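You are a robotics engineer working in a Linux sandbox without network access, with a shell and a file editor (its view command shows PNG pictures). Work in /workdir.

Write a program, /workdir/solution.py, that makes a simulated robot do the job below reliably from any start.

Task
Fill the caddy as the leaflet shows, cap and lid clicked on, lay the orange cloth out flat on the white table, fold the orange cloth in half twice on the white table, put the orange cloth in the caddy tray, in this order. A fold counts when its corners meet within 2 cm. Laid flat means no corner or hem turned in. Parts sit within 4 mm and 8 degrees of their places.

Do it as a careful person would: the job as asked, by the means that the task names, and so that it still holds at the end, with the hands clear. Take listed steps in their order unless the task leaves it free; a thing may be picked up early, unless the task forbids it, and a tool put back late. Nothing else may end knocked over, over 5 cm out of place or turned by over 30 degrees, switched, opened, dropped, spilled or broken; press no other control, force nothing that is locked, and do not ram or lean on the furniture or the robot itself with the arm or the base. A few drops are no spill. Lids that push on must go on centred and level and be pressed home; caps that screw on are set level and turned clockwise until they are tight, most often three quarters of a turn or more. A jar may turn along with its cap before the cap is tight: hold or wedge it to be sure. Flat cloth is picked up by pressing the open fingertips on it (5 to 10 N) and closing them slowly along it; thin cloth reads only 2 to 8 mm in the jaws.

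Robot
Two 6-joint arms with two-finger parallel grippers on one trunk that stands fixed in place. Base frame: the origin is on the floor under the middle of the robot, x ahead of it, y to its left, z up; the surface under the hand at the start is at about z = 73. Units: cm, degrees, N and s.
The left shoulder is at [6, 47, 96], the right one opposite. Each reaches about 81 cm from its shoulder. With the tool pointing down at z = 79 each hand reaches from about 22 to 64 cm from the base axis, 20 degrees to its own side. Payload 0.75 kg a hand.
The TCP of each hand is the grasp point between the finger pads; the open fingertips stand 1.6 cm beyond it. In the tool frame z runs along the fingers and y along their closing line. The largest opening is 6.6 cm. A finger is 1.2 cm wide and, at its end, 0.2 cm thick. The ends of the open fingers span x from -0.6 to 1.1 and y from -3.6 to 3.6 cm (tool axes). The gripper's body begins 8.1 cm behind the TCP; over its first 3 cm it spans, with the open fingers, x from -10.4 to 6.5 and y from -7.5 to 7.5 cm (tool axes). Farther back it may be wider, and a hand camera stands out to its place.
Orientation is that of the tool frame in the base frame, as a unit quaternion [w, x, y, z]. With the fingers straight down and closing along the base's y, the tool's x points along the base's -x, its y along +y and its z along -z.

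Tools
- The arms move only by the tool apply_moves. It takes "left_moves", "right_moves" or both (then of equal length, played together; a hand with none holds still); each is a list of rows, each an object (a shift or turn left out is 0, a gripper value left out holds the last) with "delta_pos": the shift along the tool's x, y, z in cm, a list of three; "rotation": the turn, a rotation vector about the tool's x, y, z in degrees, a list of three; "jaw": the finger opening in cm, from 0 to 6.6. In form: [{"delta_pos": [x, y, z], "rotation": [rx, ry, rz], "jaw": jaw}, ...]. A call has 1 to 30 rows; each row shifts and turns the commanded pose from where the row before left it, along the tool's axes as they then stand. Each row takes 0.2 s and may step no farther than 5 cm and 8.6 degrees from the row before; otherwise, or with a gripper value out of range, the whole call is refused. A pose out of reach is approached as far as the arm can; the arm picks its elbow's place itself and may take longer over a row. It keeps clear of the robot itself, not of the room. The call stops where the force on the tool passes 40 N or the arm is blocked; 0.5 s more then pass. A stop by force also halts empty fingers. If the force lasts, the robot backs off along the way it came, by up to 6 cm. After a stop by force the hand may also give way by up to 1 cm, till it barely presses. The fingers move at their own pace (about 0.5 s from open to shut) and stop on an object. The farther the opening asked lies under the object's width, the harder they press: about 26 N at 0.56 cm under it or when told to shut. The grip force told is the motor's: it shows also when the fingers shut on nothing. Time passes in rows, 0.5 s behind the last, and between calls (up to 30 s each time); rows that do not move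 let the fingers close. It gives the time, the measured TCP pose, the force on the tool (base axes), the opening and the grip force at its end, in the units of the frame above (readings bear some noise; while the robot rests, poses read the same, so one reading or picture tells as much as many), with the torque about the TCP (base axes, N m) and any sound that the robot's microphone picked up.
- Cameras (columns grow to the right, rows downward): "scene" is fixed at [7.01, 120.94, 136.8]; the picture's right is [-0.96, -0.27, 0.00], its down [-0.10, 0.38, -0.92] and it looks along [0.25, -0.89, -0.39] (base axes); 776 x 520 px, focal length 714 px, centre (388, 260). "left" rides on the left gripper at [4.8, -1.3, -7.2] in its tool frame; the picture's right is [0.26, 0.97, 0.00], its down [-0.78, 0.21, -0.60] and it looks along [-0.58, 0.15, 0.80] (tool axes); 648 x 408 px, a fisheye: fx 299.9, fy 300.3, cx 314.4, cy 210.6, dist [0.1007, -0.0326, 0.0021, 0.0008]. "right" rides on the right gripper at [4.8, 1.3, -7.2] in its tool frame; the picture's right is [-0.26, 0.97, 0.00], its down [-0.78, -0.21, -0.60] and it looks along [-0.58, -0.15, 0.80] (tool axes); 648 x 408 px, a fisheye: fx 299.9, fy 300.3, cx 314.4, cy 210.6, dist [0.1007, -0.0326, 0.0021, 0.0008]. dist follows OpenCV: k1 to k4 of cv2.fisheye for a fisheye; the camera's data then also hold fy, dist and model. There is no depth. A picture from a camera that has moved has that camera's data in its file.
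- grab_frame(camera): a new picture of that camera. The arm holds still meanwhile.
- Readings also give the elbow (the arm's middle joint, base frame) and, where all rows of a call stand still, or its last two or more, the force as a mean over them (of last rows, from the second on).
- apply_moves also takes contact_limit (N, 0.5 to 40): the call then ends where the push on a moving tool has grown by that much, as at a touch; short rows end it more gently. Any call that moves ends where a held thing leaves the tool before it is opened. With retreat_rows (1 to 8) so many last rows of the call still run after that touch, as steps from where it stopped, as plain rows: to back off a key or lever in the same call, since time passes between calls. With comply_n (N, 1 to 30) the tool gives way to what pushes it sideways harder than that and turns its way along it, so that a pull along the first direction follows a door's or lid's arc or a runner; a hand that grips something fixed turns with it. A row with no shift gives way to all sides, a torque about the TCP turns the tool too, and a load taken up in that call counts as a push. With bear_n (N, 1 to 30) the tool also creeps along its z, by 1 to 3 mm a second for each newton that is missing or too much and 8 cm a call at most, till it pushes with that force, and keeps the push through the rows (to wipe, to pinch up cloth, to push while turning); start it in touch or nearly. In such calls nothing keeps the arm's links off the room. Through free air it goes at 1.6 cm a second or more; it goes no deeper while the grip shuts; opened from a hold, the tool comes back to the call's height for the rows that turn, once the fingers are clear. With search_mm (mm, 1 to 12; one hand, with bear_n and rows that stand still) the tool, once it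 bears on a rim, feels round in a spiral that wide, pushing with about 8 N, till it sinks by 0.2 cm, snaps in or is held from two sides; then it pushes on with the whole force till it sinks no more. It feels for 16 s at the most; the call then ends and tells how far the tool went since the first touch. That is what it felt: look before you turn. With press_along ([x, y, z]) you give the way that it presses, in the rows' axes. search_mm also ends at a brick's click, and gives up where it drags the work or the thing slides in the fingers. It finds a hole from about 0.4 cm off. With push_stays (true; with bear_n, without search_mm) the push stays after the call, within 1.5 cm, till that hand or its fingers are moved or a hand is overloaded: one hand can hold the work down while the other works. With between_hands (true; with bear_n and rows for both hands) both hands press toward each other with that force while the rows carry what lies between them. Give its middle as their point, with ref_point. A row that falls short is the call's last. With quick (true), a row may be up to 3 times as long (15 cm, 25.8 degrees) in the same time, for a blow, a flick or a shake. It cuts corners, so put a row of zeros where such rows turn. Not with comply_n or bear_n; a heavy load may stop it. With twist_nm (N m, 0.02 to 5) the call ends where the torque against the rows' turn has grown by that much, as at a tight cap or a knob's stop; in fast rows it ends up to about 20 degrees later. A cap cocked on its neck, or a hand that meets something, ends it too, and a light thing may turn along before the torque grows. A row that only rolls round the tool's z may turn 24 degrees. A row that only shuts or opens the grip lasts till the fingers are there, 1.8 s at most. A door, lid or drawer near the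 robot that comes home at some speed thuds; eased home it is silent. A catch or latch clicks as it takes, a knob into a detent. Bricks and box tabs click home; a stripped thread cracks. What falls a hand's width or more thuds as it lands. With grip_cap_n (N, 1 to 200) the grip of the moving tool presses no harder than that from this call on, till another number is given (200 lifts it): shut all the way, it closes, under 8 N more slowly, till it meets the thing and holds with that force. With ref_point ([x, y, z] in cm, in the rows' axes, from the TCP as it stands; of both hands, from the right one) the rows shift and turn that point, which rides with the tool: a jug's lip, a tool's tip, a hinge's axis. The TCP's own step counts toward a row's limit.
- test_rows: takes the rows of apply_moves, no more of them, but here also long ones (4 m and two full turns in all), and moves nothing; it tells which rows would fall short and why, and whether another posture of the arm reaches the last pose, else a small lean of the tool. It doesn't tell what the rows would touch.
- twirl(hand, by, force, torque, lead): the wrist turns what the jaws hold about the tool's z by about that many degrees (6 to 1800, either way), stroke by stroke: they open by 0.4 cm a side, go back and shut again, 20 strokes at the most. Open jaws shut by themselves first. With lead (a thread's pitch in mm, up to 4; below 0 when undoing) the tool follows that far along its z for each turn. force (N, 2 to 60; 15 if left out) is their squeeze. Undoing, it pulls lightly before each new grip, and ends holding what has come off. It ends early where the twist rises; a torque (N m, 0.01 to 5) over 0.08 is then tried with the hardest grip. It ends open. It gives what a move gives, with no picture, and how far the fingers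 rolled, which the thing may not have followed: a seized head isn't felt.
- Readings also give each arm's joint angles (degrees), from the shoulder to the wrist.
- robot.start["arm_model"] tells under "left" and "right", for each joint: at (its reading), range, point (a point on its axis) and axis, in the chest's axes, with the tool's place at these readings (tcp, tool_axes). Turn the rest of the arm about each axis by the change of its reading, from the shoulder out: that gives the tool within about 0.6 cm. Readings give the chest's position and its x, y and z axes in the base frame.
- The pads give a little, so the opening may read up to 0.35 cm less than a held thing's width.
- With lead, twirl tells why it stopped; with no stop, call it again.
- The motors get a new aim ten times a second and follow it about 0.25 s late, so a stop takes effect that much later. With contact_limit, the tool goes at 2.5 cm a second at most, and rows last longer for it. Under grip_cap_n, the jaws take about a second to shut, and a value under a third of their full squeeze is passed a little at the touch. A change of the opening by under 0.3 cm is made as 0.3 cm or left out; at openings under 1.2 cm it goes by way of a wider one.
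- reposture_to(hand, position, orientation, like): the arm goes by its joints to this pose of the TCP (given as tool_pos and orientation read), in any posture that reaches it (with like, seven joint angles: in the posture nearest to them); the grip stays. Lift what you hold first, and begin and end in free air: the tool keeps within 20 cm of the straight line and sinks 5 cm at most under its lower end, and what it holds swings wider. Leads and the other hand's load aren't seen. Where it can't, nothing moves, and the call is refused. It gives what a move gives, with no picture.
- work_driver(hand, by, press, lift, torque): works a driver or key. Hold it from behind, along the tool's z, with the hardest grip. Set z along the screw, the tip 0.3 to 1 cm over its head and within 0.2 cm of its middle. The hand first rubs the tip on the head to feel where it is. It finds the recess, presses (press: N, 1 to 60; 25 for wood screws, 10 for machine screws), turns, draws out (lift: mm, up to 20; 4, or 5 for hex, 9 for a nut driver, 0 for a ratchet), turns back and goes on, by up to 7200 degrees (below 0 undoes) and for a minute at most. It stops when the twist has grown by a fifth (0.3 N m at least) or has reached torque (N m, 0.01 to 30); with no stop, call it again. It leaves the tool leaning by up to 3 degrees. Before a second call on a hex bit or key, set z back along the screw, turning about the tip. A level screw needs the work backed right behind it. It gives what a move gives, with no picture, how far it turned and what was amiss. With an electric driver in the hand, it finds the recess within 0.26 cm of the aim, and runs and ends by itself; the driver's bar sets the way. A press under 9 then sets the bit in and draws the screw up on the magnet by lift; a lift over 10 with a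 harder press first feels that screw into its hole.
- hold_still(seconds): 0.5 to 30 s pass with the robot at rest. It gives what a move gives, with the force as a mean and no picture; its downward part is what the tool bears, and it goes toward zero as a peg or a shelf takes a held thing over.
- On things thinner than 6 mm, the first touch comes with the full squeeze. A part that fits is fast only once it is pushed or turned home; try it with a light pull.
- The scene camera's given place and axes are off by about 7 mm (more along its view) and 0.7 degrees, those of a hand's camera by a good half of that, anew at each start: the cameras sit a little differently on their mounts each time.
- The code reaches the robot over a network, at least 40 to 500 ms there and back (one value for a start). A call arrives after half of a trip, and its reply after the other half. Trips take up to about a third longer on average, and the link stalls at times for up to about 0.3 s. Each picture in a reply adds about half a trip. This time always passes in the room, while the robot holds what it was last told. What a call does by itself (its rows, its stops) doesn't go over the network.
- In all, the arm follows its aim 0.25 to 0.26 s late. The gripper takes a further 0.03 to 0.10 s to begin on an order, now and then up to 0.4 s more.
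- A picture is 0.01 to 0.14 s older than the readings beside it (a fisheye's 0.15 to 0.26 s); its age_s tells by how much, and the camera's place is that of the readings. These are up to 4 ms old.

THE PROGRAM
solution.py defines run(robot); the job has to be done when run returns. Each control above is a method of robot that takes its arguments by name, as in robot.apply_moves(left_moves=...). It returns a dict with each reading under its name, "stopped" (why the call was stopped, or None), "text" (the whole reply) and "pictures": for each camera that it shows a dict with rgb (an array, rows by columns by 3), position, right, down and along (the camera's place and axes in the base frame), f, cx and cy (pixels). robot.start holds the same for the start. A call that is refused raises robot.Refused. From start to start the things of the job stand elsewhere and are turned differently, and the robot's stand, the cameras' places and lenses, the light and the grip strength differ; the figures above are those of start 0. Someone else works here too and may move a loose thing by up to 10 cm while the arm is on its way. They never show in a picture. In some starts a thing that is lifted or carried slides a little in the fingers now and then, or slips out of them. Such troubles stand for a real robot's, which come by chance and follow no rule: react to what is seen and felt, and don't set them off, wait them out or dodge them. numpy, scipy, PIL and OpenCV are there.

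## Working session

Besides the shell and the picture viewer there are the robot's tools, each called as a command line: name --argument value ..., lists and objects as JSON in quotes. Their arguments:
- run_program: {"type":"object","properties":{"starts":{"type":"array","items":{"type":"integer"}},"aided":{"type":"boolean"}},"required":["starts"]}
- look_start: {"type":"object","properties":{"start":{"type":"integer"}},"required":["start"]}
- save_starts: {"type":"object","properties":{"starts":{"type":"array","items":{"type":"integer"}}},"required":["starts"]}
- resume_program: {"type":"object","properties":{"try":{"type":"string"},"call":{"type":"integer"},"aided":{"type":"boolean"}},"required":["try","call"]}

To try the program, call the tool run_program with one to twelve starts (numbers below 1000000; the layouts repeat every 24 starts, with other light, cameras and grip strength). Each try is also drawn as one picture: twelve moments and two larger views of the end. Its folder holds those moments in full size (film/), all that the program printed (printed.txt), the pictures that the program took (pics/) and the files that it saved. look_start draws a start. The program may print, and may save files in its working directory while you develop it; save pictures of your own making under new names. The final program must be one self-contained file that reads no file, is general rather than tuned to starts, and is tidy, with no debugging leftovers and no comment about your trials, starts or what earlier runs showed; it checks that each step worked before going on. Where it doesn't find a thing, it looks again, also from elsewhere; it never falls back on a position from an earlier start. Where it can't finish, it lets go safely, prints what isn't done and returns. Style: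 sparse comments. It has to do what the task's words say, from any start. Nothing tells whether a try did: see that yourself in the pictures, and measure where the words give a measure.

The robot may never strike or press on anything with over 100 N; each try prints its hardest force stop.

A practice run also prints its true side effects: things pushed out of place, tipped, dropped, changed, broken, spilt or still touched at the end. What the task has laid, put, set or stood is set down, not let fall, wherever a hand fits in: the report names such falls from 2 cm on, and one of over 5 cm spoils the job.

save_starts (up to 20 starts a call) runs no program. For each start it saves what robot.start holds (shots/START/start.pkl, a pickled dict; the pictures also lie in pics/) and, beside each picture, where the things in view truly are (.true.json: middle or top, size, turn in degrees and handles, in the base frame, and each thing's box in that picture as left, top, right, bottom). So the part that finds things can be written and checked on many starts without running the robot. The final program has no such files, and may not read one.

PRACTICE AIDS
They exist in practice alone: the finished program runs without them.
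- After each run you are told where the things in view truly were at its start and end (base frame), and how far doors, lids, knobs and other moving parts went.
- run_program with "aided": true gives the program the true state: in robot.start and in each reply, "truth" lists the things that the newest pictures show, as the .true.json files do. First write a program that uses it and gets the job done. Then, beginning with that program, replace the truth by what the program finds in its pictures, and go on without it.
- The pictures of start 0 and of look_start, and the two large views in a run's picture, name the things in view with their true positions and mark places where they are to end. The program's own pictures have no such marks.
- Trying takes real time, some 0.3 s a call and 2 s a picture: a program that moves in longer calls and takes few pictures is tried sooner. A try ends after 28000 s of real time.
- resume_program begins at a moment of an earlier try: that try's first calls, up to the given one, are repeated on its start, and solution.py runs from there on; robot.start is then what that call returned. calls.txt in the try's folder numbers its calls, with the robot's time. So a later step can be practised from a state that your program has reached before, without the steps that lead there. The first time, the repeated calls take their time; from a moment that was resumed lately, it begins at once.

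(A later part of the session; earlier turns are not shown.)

View /workdir/tmp/m1.png

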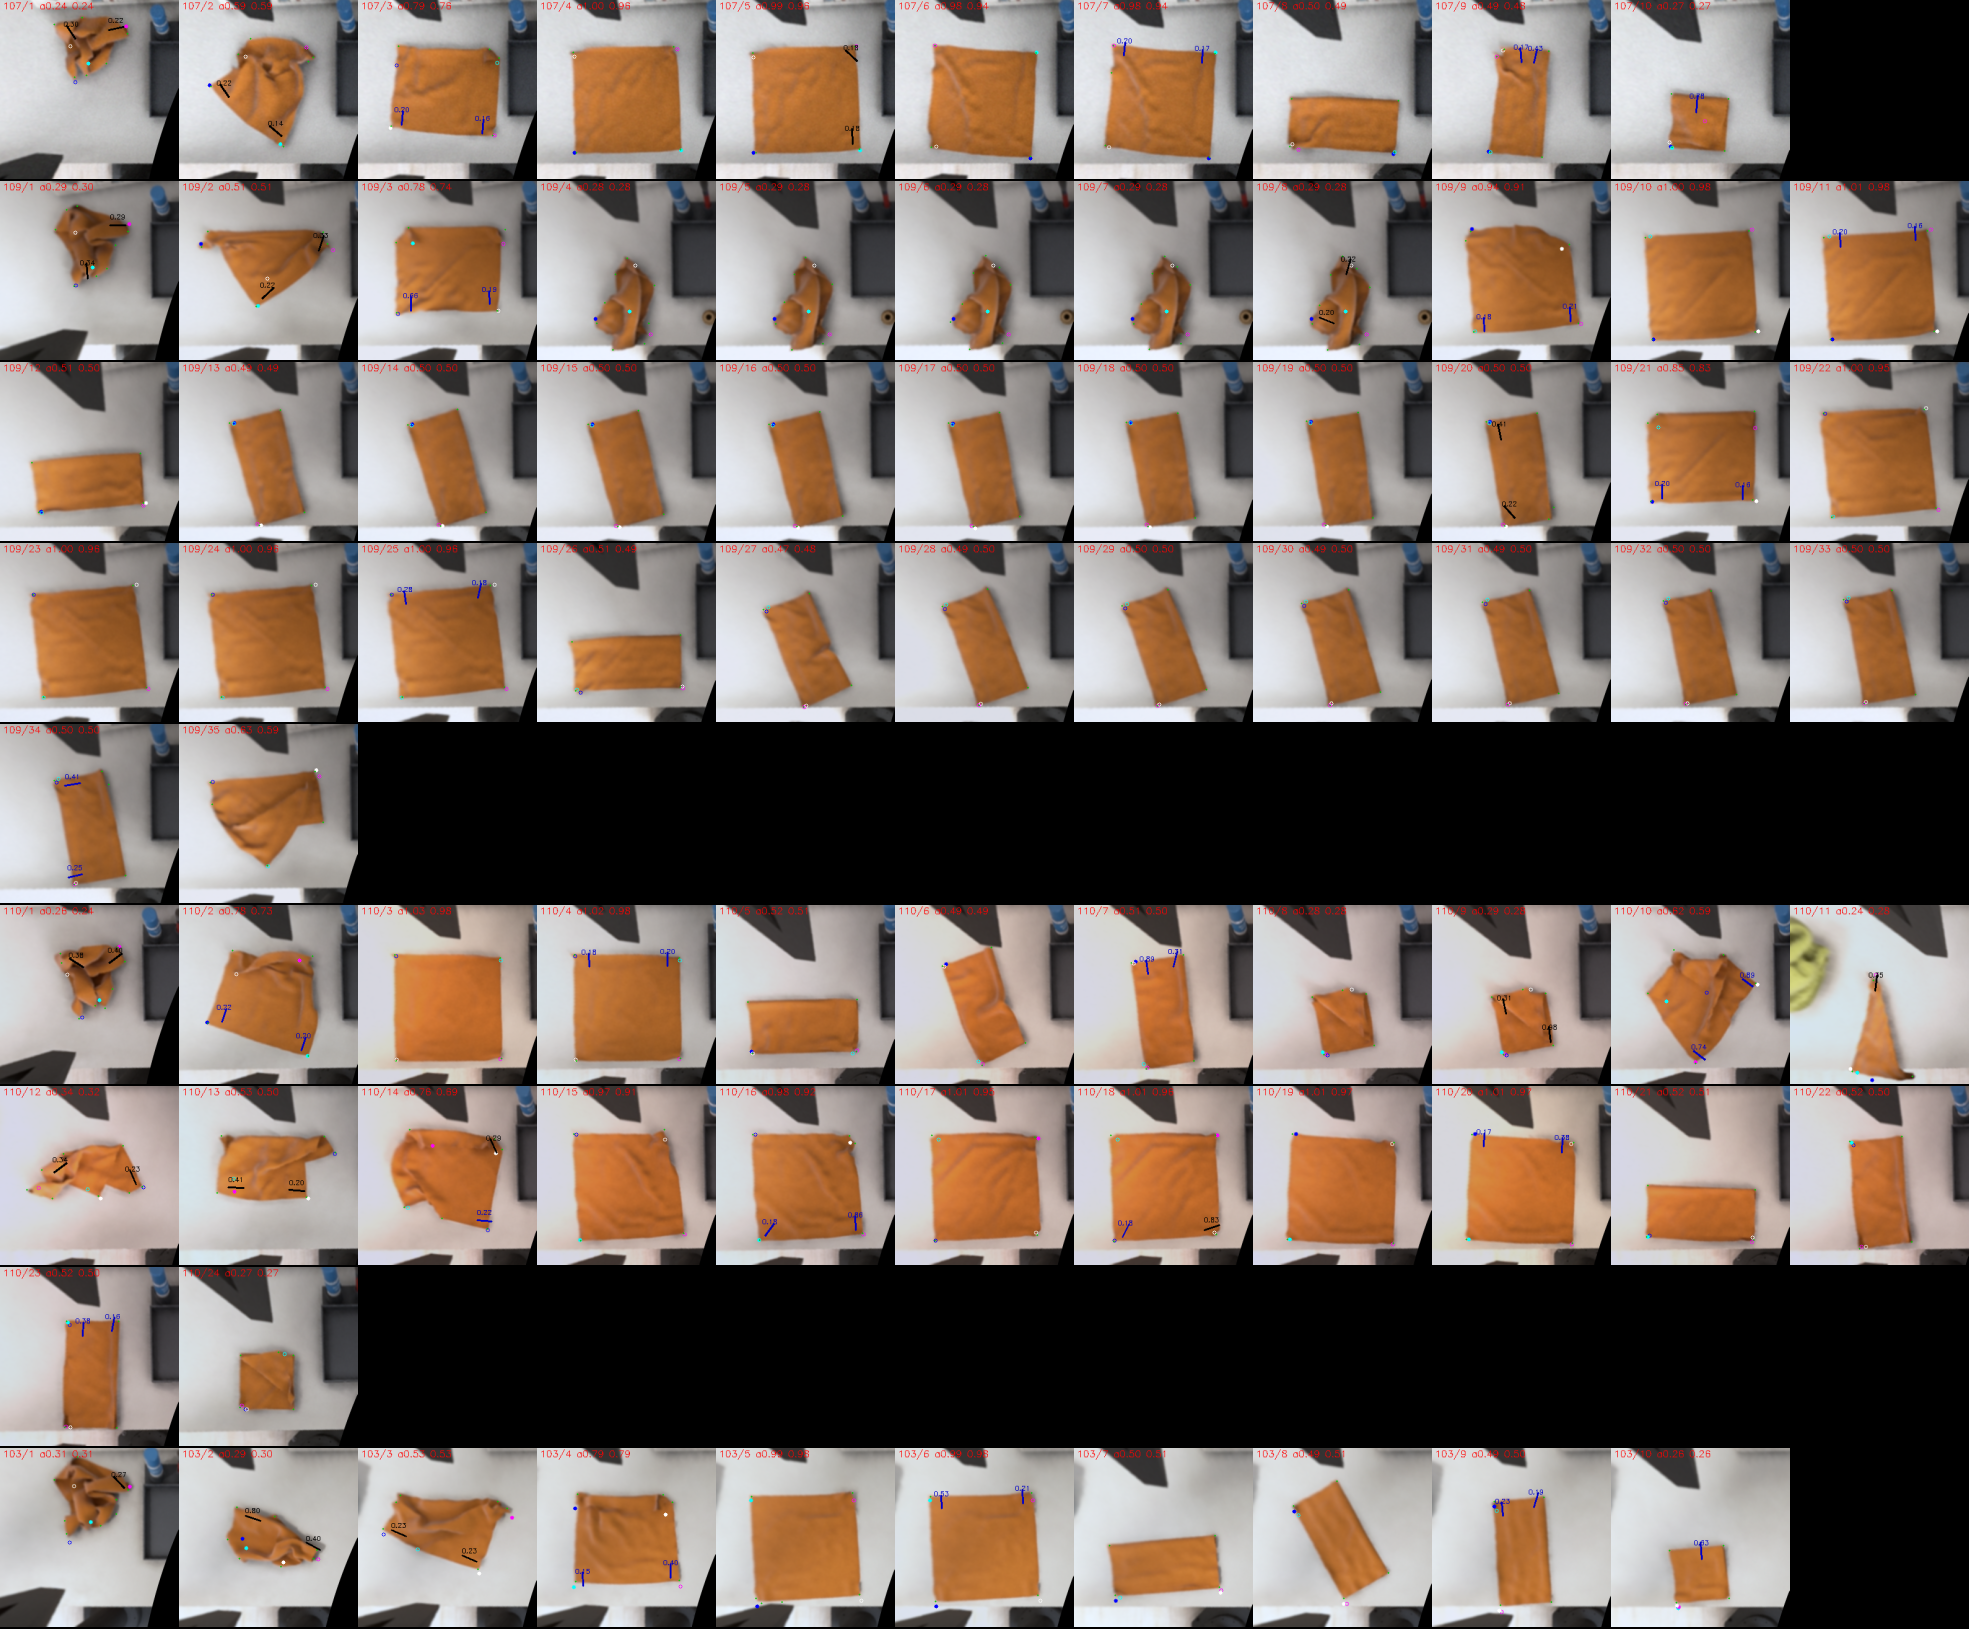

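View /workdir/tmp/m.png

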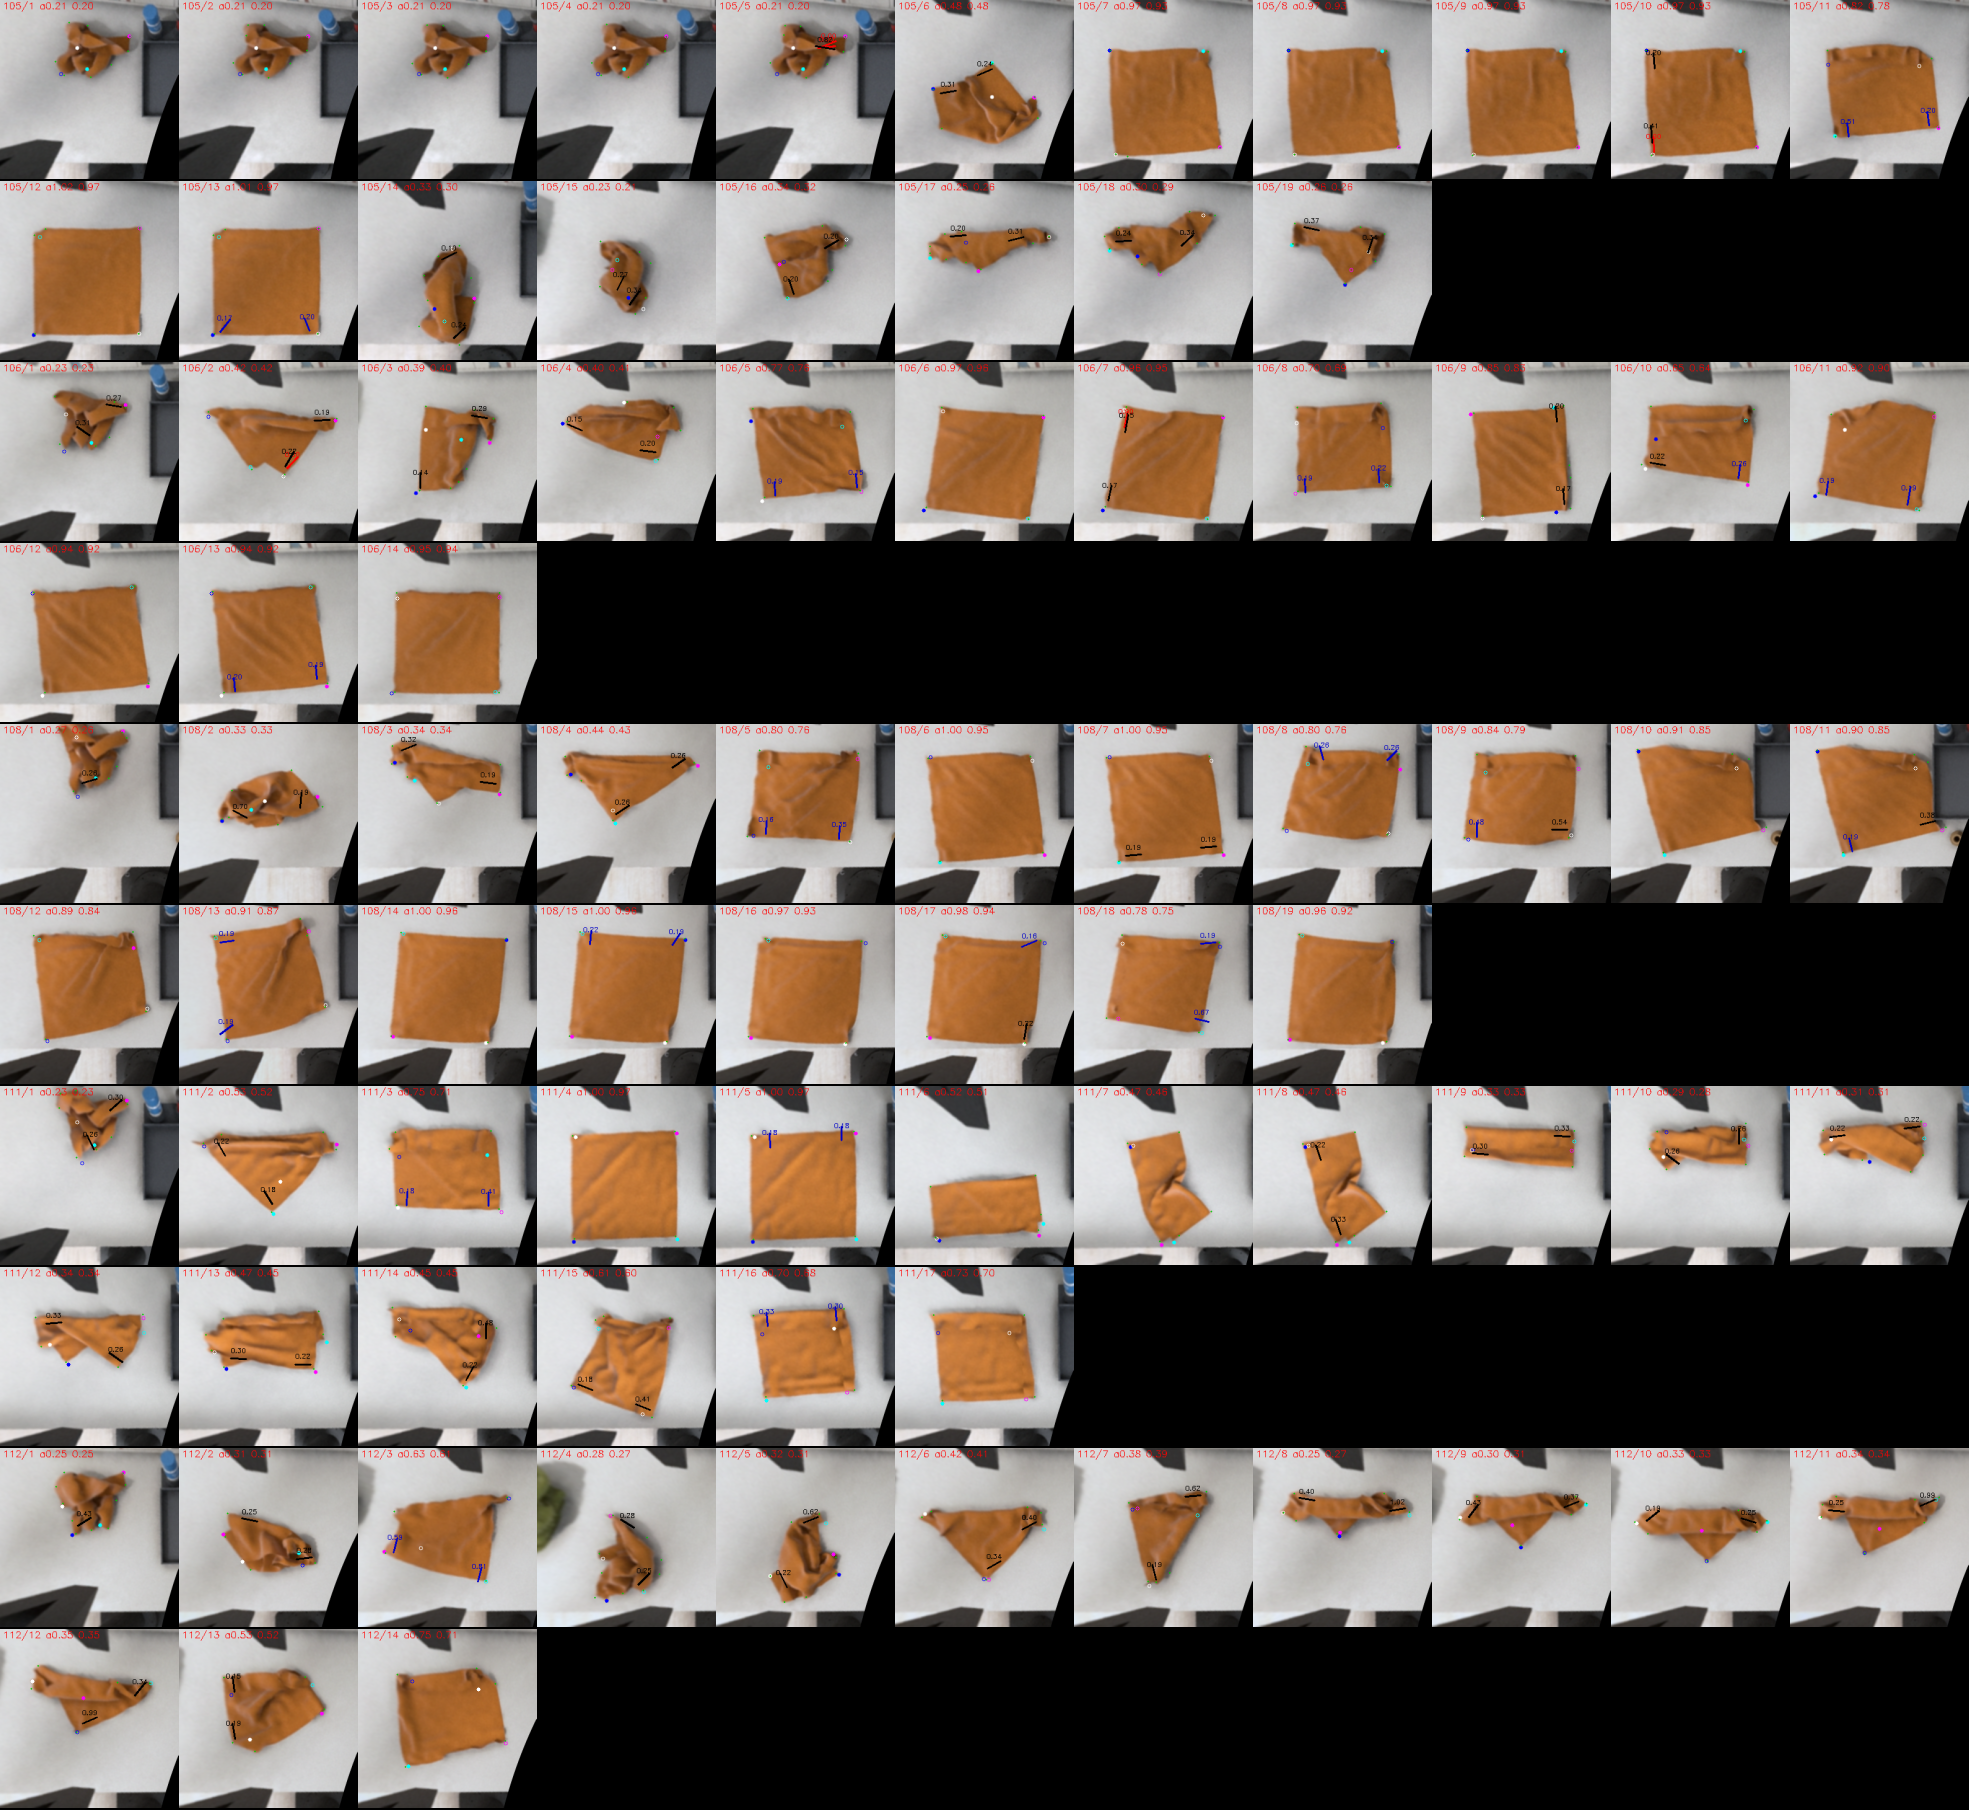

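```bash
cd /workdir; for s in 102 103 104 107 110; do echo == $s; grep -v " hang \| laid \| taut \|wipe0" runs/042_start$s/notes.txt | awk '/slide0/{f=1} /FOLD2/{f=0} f' | grep -v "slide0\|slide1\| box \| over \|land r" | sed 's/array//g; s/np.float64//g' | cut -c1-235; done
```

```text
== 102
295 SURVEY 7 area 0.47 open 0.47 [51.8  8.5 73.1 25.2  3.4 73.3 24.6  8.  73.1 51.8  6.1 73.1] [ 2.4  4.6 26.7 27.1 27.2 27.3]  t 1286
306   Hem l 0 corner [51.9  8.3] off [-0.5 -0.8  0.3] yaw 90 skew 0 pitch -16 op 3.35 depth 1.93 inset 3.23 level 0.04 margin 1.4 GAP 0.19
306   Hem r 0 corner [51.8 -6.3] off [-0.1  0.1  0.8] yaw -90 skew 0 pitch -20 op 3.7 depth 2.2 inset 2.22 level 0.28 margin 1.35 GAP 0.26
309    land l target [28.   8.8] seen (([28.1,  7.2]), 93) L [37.3  5.3 82.7] 0.17 R [36.9 -3.5 82.4] 0.14 | [38.7  8.8 83.3] [28.2  3.2 73.3] [27.6  7.8 73.1] [44.6 -4.  73.1]
312    land l target [28.1  7.2] seen (([28. ,  8.2]), 61) L [33.7  3.9 80.1] 0.17 R [32.7 -2.8 79.2] 0.14 | [35.   7.5 80.8] [28.2  3.2 73.3] [27.6  7.8 73.1] [43.4 -4.1 73.1]
317    down [([29.8,  4. , 74.4]), ([29.2, -2.6, 74.7])] L [30.   3.7 74.5] 0.17 R [29.7 -2.3 74.6] 0.14 | [28.9  6.9 76. ] [27.9  3.2 73.3] [27.4  7.9 73.1] [41.4 -4.  74.6]
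319    released | [28.6  8.4 75.7] [27.7  4.5 73.3] [27.4  7.9 73.1] [41.4 -4.  74.6]
322    landed l 0 [27.4  7.6] True creased 1.66 | [28.6  8.4 75.7] [27.7  4.5 73.3] [27.4  7.9 73.1] [41.4 -4.  74.6]
329    landed l 1 [27.4  7.6] True creased 3.67 | [29.3  9.5 74.5] [28.1  5.4 73.4] [28.1  8.5 73.1] [41.3 -4.  74.6]
341    landed l 2 [27.4  7.6] False creased 2.82 | [29.4  9.9 74.4] [28.6  5.6 73.3] [28.4  8.6 73.1] [42.2 -3.1 74.6]
353    landed l 3 [27.4  7.6] True creased 0.95 | [30.2  9.9 74.3] [28.8  5.4 73.3] [28.8  8.3 73.1] [41.9 -4.2 74.6]
356    landed r 0 [27.2 -4.1] True creased 1.89 | [30.2  9.9 74.3] [28.8  5.4 73.3] [28.8  8.3 73.1] [41.9 -4.2 74.6]
363    landed r 1 [28.5 -4.4] True creased 1.66 | [31.   9.7 74.4] [29.8  5.2 73.3] [29.7  8.1 73.1] [43.3 -3.9 74.6]
366 SURVEY 8 area 0.27 open 0.25 [31.   9.7 74.4 29.8  5.2 73.3 29.7  8.1 73.1 43.3 -3.9 74.6] [ 2.4  2.9  4.8 16.3 18.2 18.3]  t 1701
== 103
271 SURVEY 8 area 0.49 open 0.51 [49.6 13.4 73.1 48.8 12.3 74.9 25.8 -0.1 73.3 25.8  0.6 73.2] [ 0.7  2.3 25.9 26.2 27.  27.4]  t 1193
280 SURVEY 9 area 0.49 open 0.50 [51.   9.  73.1 49.8  8.3 74.9 23.8  7.1 73.3 24.1  7.7 73.2] [ 0.7  2.3 25.8 26.1 26.9 27.3]  t 1226
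291   Hem l 0 corner [51.3  9.3] off [-0.7  0.2  0.2] yaw 94 skew 0 pitch -12 op 3.6 depth 2.54 inset 2.25 level -0.01 margin 0.8 GAP 0.23
291   Hem r 0 corner [53.5 -4.2] off [-0.1  0.3  0.3] yaw -106 skew -20 pitch -24 op 3.8 depth 2.38 inset 2.64 level 0.03 margin 0.95 GAP 0.19
294    land l target [28.   7.7] seen (([25.2,  7.6]), 88) L [36.4  6.5 82.5] 0.19 R [37.5 -2.3 82.3] 0.17 | [37.1  8.3 82.5] [36.4  8.6 83.6] [25.   7.2 73.3] [25.4  7.8 73.2]
297    land l target [25.2  7.6] seen (([26. ,  7.7]), 59) L [30.6  6.1 79. ] 0.19 R [32.3 -2.6 78.5] 0.17 | [31.3  7.9 79.2] [30.6  8.2 80.2] [25.   7.2 73.3] [25.4  7.8 73.1]
302    down [([27.6,  5.5, 74.4]), ([29.2, -3. , 74.4])] L [27.6  5.5 74.4] 0.19 R [29.2 -3.2 74.5] 0.17 | [28.1  7.3 74.8] [28.1  7.5 75.7] [24.7  7.1 73.1] [25.2  7.8 73.1]
304    released | [24.7  7.5 73.9] [24.3  7.5 73.2] [24.6  7.1 73.1] [25.   7.8 73.1]
307    landed l 0 [24.7  7.8] True creased 0.0 | [24.7  7.5 73.9] [24.3  7.5 73.2] [24.6  7.1 73.1] [25.   7.8 73.1]
310    landed r 0 [26.7 -5.9] True creased 0.68 | [24.7  7.5 73.9] [24.3  7.5 73.2] [24.6  7.1 73.1] [25.   7.8 73.1]
317    landed r 1 [27.  -6.6] True creased 0.5 | [25.2  6.9 74. ] [24.7  6.8 73.2] [25.   6.5 73.1] [25.4  7.1 73.1]
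319 SURVEY 10 area 0.26 open 0.26 [25.2  6.9 74.  24.7  6.8 73.2 25.   6.5 73.1 25.4  7.1 73.1] [0.4 0.7 0.8 0.9 0.9 1. ]  t 1390
== 104
374 SURVEY 13 area 0.5 open 0.48 [52.5  8.8 73.1 52.1  6.9 73.2 25.   7.3 74.2 26.7  6.9 73.2] [ 1.9  2.  25.4 25.9 27.1 27.6]  t 1665
385   Hem l 0 corner [53.1  9. ] off [-0.4 -0.6  0.3] yaw 90 skew 0 pitch -16 op 3.2 depth 2.74 inset 2.7 level 0.02 margin 0.65 GAP 0.24
385   Hem r 0 corner [52. -5.] off [-0.6  0.5  1.3] yaw -100 skew -10 pitch -20 op 3.7 depth 2.83 inset 2.57 level 0.64 margin 0.4 GAP 0.35
388    land l target [28.  9.] seen (([25.8,  8. ]), 99) L [37.5  6.2 81.9] 0.21 R [36.6 -1.9 82.1] 0.17 | [38.6  7.5 82.5] [46.5 -2.4 73.7] [26.6  8.1 74.2] [28.2  7.7 73.2]
391    land l target [25.8  8. ] seen (([26.1,  9. ]), 58) L [32.   5.2 78.7] 0.21 R [31.6 -1.4 78.7] 0.17 | [33.1  6.7 79.2] [43.7 -2.9 73.5] [26.6  8.1 74.2] [28.2  7.7 73.2]
396    down [([28.4,  5.3, 74.4]), ([28.8, -1.6, 75. ])] L [28.5  4.8 74.4] 0.21 R [28.8 -1.5 75. ] 0.17 | [29.8  6.3 74.8] [40.1 -3.4 73.4] [24.5  7.6 74.2] [26.1  7.3 73.2]
398    released | [26.7  7.2 74.3] [39.8 -3.9 73.4] [23.8  7.4 74.1] [25.5  7.2 73.2]
401    landed l 0 [25.8  8. ] True creased 3.12 | [26.7  7.2 74.3] [39.8 -3.9 73.4] [23.8  7.4 74.1] [25.5  7.2 73.2]
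413    landed l 1 [25.8  8. ] True creased 3.19 | [26.3  8.5 74.2] [41.5 -3.  73.4] [24.8  7.2 74. ] [26.7  7.3 73.2]
425    landed l 2 [25.8  8. ] True creased 1.82 | [27.8  8.7 74. ] [43.1 -2.4 73.4] [26.2  7.3 73.9] [28.1  7.5 73.1]
432    landed l 3 [25.8  8. ] True creased 1.68 | [28.   9.  73.9] [43.2 -2.9 73.4] [26.3  7.  73.8] [28.4  7.2 73.1]
435    landed r 0 [28.3 -4.7] True creased 3.48 | [28.   9.  73.9] [43.2 -2.9 73.4] [26.3  7.  73.8] [28.4  7.2 73.1]
447    landed r 1 [29.9 -5.1] True creased 5.32 | [28.7  8.2 73.9] [43.8 -3.2 74.1] [27.4  6.4 73.9] [29.4  6.7 73.1]
450 SURVEY 14 area 0.28 open 0.27 [28.7  8.2 73.9 43.8 -3.2 74.1 27.4  6.4 73.9 29.4  6.7 73.1] [ 1.8  2.2  2.2 17.5 18.9 19. ]  t 2124
552 SURVEY 20 area 0.5 open 0.49 [26.  11.  73.4 27.7 10.9 73.2 52.5  5.5 73.7 51.6  5.1 73.6] [ 1.   1.7 24.6 25.4 26.3 27.1]  t 2736
561 SURVEY 21 area 0.51 open 0.50 [23.9  5.4 73.4 25.5  5.6 73.2 51.1  6.2 73.7 50.3  5.6 73.7] [ 1.   1.6 24.8 25.6 26.4 27.2]  t 2777
572   Hem l 0 corner [51.3  7. ] off [-0.4 -0.3  0.3] yaw 94 skew 0 pitch -20 op 3.4 depth 2.47 inset 3.77 level 0.07 margin 0.9 GAP 0.88
572   Hem r 0 corner [52.3 -6.1] off [-0.6  0.4  1.2] yaw -96 skew -10 pitch -20 op 3.5 depth 2.8 inset 2.37 level 0.6 margin 0.4 GAP 0.28
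575    land l target [28.   6.4] seen (([25.4,  4.8]), 90) L [37.5  2.9 82.1] 0.17 R [36.9 -4.3 82.5] 0.21 | [25.5  4.9 73.4] [27.2  5.  73.3] [38.3  5.5 83.3] [42.2 -3.3 76.9]
578    land l target [25.4  4.8] seen None L [31.8  1.4 79. ] 0.17 R [30.7 -5.5 79.1] 0.21 | [25.5  4.9 73.4] [27.2  5.  73.3] [32.7  4.  80.2] [36.6 -3.9 75.8]
583    down [([28. ,  1.2, 74.5]), ([28.6, -6. , 75. ])] L [27.9  1.2 74.5] 0.17 R [28.4 -5.6 75. ] 0.24 | [25.5  5.  73.3] [27.   5.2 73.2] [29.4  3.5 75.6] [35.3 -4.  75.2]
585    released | [25.5  5.  73.2] [27.   5.3 73.3] [23.8  4.2 73.8] [35.2 -4.1 75.2]
588    landed l 0 [25.4  4.8] True creased 5.04 | [25.5  5.  73.2] [27.   5.3 73.3] [23.8  4.2 73.8] [35.2 -4.1 75.2]
605    landed l 1 [25.4  4.8] True creased 0.0 | [27.6  5.  73.2] [29.   5.2 73.3] [25.8  4.1 73.4] [37.5 -4.  74.8]
608    landed r 0 [27.9 -8.3] True creased 4.58 | [27.6  5.  73.2] [29.   5.2 73.3] [25.8  4.1 73.4] [37.5 -4.  74.8]
620    landed r 1 [28.1 -8.6] True creased 5.81 | [29.   4.8 73.2] [30.5  5.1 73.3] [26.9  3.4 73.5] [39.3 -3.8 74.7]
622 SURVEY 22 area 0.28 open 0.27 [29.   4.8 73.2 30.5  5.1 73.3 26.9  3.4 73.5 39.3 -3.8 74.7] [ 1.5  2.5  4.  12.6 13.5 14.4]  t 3192
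== 107
289 SURVEY 9 area 0.49 open 0.48 [27.  10.4 73.2 26.8  9.9 74.2 51.4  8.3 75.1 53.   6.7 74.8] [ 1.1  2.3 24.6 24.7 26.3 26.4]  t 1470
300   Hem l 0 corner [53.5  5.3] off [-1.1 -0.8  0.5] yaw 96 skew 10 pitch -36 op 3.7 depth 2.5 inset 2.94 level 0.18 margin 0.95 GAP 0.17
300   Hem r 0 corner [52.8 -5. ] off [-0.8  1.   0.5] yaw -104 skew -10 pitch -20 op 3.6 depth 2.47 inset 2.97 level 0.21 margin 0.75 GAP 0.43
303    land l target [29.  10.1] seen (([27.3,  9.9]), 90) L [38.2  5.4 82.1] 0.14 R [37.1 -1.5 81.9] 0.16 | [27.5 10.2 73.2] [27.3  9.7 74.2] [35.8  0.7 73.2] [38.4  9.1 83.4]
306    land l target [27.3  9.9] seen (([27.2, 10.5]), 58) L [33.   6.  78.5] 0.13 R [31.5 -1.1 78.3] 0.16 | [27.5 10.2 73.2] [27.3  9.7 74.2] [35.5  1.1 74. ] [33.3  9.9 79.9]
311    down [([29.4,  6.8, 74.6]), ([28.3, -0.4, 74.6])] L [29.4  6.5 74.6] 0.13 R [28.3 -0.4 74.8] 0.16 | [27.4 10.2 73.2] [27.2  9.6 74.4] [33.3  1.7 75.2] [29.6 10.4 76. ]
313    released | [27.3 10.2 73.2] [26.9  9.8 73.2] [33.7  1.4 74.9] [28.4 10.2 73.6]
316    landed l 0 [26.8 10.1] True creased 1.53 | [27.3 10.2 73.2] [26.9  9.8 73.2] [33.7  1.4 74.9] [28.4 10.2 73.6]
323    landed l 1 [27.3 11. ] True creased 0.0 | [27.6 10.7 73.1] [27.3 10.4 73.3] [34.   2.1 75. ] [28.7 11.1 73.6]
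326    landed r 0 [26.4 -3. ] True creased 1.64 | [27.6 10.7 73.1] [27.3 10.4 73.3] [34.   2.1 75. ] [28.7 11.1 73.6]
333    landed r 1 [27.1 -3.1] True creased 0.73 | [28.2 10.6 73.1] [27.9 10.3 73.2] [34.8  1.9 74.8] [29.4 10.9 73.5]
335 SURVEY 10 area 0.27 open 0.27 [28.2 10.6 73.1 27.9 10.3 73.2 34.8  1.9 74.8 29.4 10.9 73.5] [ 0.4  1.3  1.6 10.6 11.  11.1]  t 1784
== 110
241 SURVEY 6 area 0.49 open 0.49 [50.8 11.9 73.2 25.6  3.6 73.3 25.   2.5 73.5 50.1 12.4 73.3] [ 0.9  1.3 26.  26.5 27.  27.5]  t 1052
250 SURVEY 7 area 0.51 open 0.50 [51.5  9.1 73.2 25.   7.  73.3 24.1  6.2 73.5 50.9  9.7 73.3] [ 0.9  1.2 26.  26.6 27.  27.6]  t 1087
261   Hem l 0 corner [50.9  9.7] off [-0.5 -0.6 -0.2] yaw 97 skew 0 pitch -8 op 3.6 depth 2.19 inset 3.01 level -0.21 margin 1.3 GAP 0.89
261   Hem r 0 corner [53.3 -3.6] off [-0.4  0.7  1.1] yaw -103 skew -20 pitch -24 op 3.9 depth 2.16 inset 2.97 level 0.5 margin 1.35 GAP 0.31
264    land l target [28.   7.5] seen (([26.2,  5.4]), 90) L [37.4  5.8 82.2] 0.18 R [38.8 -1.8 82.2] 0.18 | [38.7  8.3 82.9] [27.4  6.4 73.3] [26.7  5.6 73.5] [48.7  1.4 73.1]
267    land l target [26.2  5.4] seen (([26.7,  4.9]), 55) L [32.3  3.3 79.7] 0.18 R [34.5 -3.3 78.4] 0.18 | [33.4  6.2 80.2] [27.4  6.4 73.3] [26.7  5.6 73.5] [46.8  0.2 73.1]
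272    down [([28.5,  2.7, 74.2]), ([30.8, -4.1, 74.9])] L [28.4  2.5 74.2] 0.18 R [30.7 -4.6 74.2] 0.18 | [30.2  4.5 75.4] [27.2  6.5 73.3] [26.7  5.7 73.1] [44.2  0.  73.8]
274    released | [26.7  4.8 74.8] [27.   6.4 73.3] [26.5  5.5 73.4] [43.7 -0.7 74.3]
277    landed l 0 [26.1  5.8] True creased 6.06 | [26.7  4.8 74.8] [27.   6.4 73.3] [26.5  5.5 73.4] [43.7 -0.7 74.3]
294    landed l 1 [27.2  5.7] True creased 0.56 | [27.4  5.3 73.9] [28.2  6.3 73.1] [27.6  5.4 73.2] [44.6 -1.6 74.5]
297    landed r 0 [29.6 -7.5] True creased 4.58 | [27.4  5.3 73.9] [28.2  6.3 73.1] [27.6  5.4 73.2] [44.6 -1.6 74.5]
309    landed r 1 [30.1 -8.8] True creased 6.47 | [27.3  3.8 74. ] [28.1  5.1 73.2] [27.6  4.3 73.3] [44.2 -2.5 74.6]
311 SURVEY 8 area 0.28 open 0.28 [27.3  3.8 74.  28.1  5.1 73.2 27.6  4.3 73.3 44.2 -2.5 74.6] [ 0.9  0.9  1.7 17.9 18.  18. ]  t 1385
565 SURVEY 22 area 0.52 open 0.50 [50.8 10.7 74.1 51.4 11.1 73.1 24.6  8.6 74.1 24.6  7.5 74.1] [ 1.1  1.2 26.3 26.4 26.9 27.1]  t 3003
574 SURVEY 23 area 0.52 open 0.50 [51.1  6.1 74.1 51.7  6.5 73.1 24.9  7.  74.1 24.8  5.9 74.1] [ 1.1  1.2 26.2 26.3 26.8 26.9]  t 3053
584   Hem l 0 corner [51.8  6.3] off [-0.9 -1.  -0. ] yaw 89 skew 0 pitch -20 op 3.55 depth 2.31 inset 3.0 level -0.13 margin 1.2 GAP 0.38
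584   Hem r 0 corner [52.4 -7. ] off [-0.4 -0.2  1. ] yaw -101 skew -10 pitch -16 op 3.55 depth 2.4 inset 2.11 level 0.49 margin 0.95 GAP 0.16
587    land l target [28.3  7.9] seen (([27.2,  7. ]), 95) L [37.2  4.1 82.2] 0.17 R [37.4 -3.5 82.9] 0.14 | [37.7  7.  83.4] [46.2 -3.2 73.1] [27.7  7.6 74.1] [27.6  6.5 74.1]
590    land l target [27.2  7. ] seen None L [32.7  3.9 78.6] 0.17 R [33.  -3.6 79.3] 0.14 | [33.1  6.9 79.7] [43.6 -3.4 73.1] [27.7  7.6 74.1] [27.6  6.5 74.1]
595    down [([29.2,  3.9, 74.3]), ([29.5, -4. , 74.9])] L [28.8  3.7 74.3] 0.17 R [29.2 -3.9 74.9] 0.14 | [29.4  6.8 75.5] [41.6 -3.1 73.5] [27.6  7.5 74.3] [27.8  6.4 74.3]
597    released | [26.1  6.3 74.2] [40.9 -3.6 73.4] [27.1  7.3 74.2] [26.6  6.1 74. ]
600    landed l 0 [26.4  6.3] True creased 6.94 | [26.1  6.3 74.2] [40.9 -3.6 73.4] [27.1  7.3 74.2] [26.6  6.1 74. ]
617    landed l 1 [27.1  6.9] True creased 6.74 | [26.9  7.1 73.8] [41.6 -3.  73.6] [27.9  7.9 74.2] [27.1  6.7 73.7]
634    landed l 2 [28.2  7.2] True creased 6.58 | [28.1  7.1 73.7] [43.4 -2.  73.6] [28.9  8.  74.1] [28.2  6.6 73.6]
651    landed l 3 [28.9  6.9] True creased 6.83 | [28.9  7.  73.7] [42.9 -4.  73.6] [29.8  7.7 74.1] [28.9  6.4 73.6]
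654    landed r 0 [28.6 -6.1] True creased 6.2 | [28.9  7.  73.7] [42.9 -4.  73.6] [29.8  7.7 74.1] [28.9  6.4 73.6]
671    landed r 1 [29.8 -8.1] True creased 4.88 | [29.3  4.9 73.6] [43.6 -5.2 73.5] [30.3  5.9 74.1] [29.4  4.5 73.5]
673 SURVEY 24 area 0.27 open 0.27 [29.3  4.9 73.6 43.6 -5.2 73.5 30.3  5.9 74.1 29.4  4.5 73.5] [ 0.4  1.5  1.8 17.2 17.3 17.5]  t 3724
Traceback (most recent call last):
  File "solution.py", line 2265, in run
    w.finish()
    ~~~~~~~~^^
  File "solution.py", line 1799, in finish
    sheet, self.doubtful = self.second_fold(sheet), None
                           ~~~~~~~~~~~~~~~~^^^^^^^
  File "solution.py", line 1751, in second_fold
    sheet = self.survey()
  File "solution.py", line 2232, in survey
    if (self.k > self.LIMIT or time.time() - robot.t0 > self.CAP) and not getattr(self, 'folding', 0) and not self.is_flat(S) or time.time() - robot.t0 > self.CAP + 900: raise Enough()
                                                                                                                                                                          ^^^^^^^^^^^^^^
<run_path>.Enough
```

```bash
cd /workdir; ls runs/042_start110/pics | sed -n 1,400p | tr '\n' ' ' | cut -c1-1500
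```

```text
000_left.json 000_left.png 000_right.json 000_right.png 000_scene.json 000_scene.png 002_right.json 002_right.png 006_right.json 006_right.png 009_right.json 009_right.png 013_left.json 013_left.png 017_right.json 017_right.png 020_right.json 020_right.png 028_right.json 028_right.png 031_right.json 031_right.png 044_right.json 044_right.png 051_right.json 051_right.png 054_right.json 054_right.png 057_right.json 057_right.png 061_right.json 061_right.png 068_right.json 068_right.png 071_right.json 071_right.png 082_right.json 082_right.png 085_right.json 085_right.png 088_right.json 088_right.png 094_right.json 094_right.png 096_right.json 096_right.png 102_right.json 102_right.png 106_right.json 106_right.png 108_right.json 108_right.png 111_right.json 111_right.png 118_right.json 118_right.png 120_right.json 120_right.png 125_right.json 125_right.png 128_right.json 128_right.png 131_right.json 131_right.png 134_right.json 134_right.png 140_right.json 140_right.png 143_right.json 143_right.png 151_right.json 151_right.png 162_right.json 162_right.png 167_right.json 167_right.png 168_left.json 168_left.png 170_left.json 170_left.png 171_right.json 171_right.png 190_right.json 190_right.png 191_left.json 191_left.png 193_left.json 193_left.png 194_right.json 194_right.png 198_left.json 198_left.png 201_right.json 201_right.png 213_right.json 213_right.png 216_left.json 216_left.png 218_left.json 218_left.png 222_right.json 222_right.png 224_right.json 224_right.png 226_right.
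```

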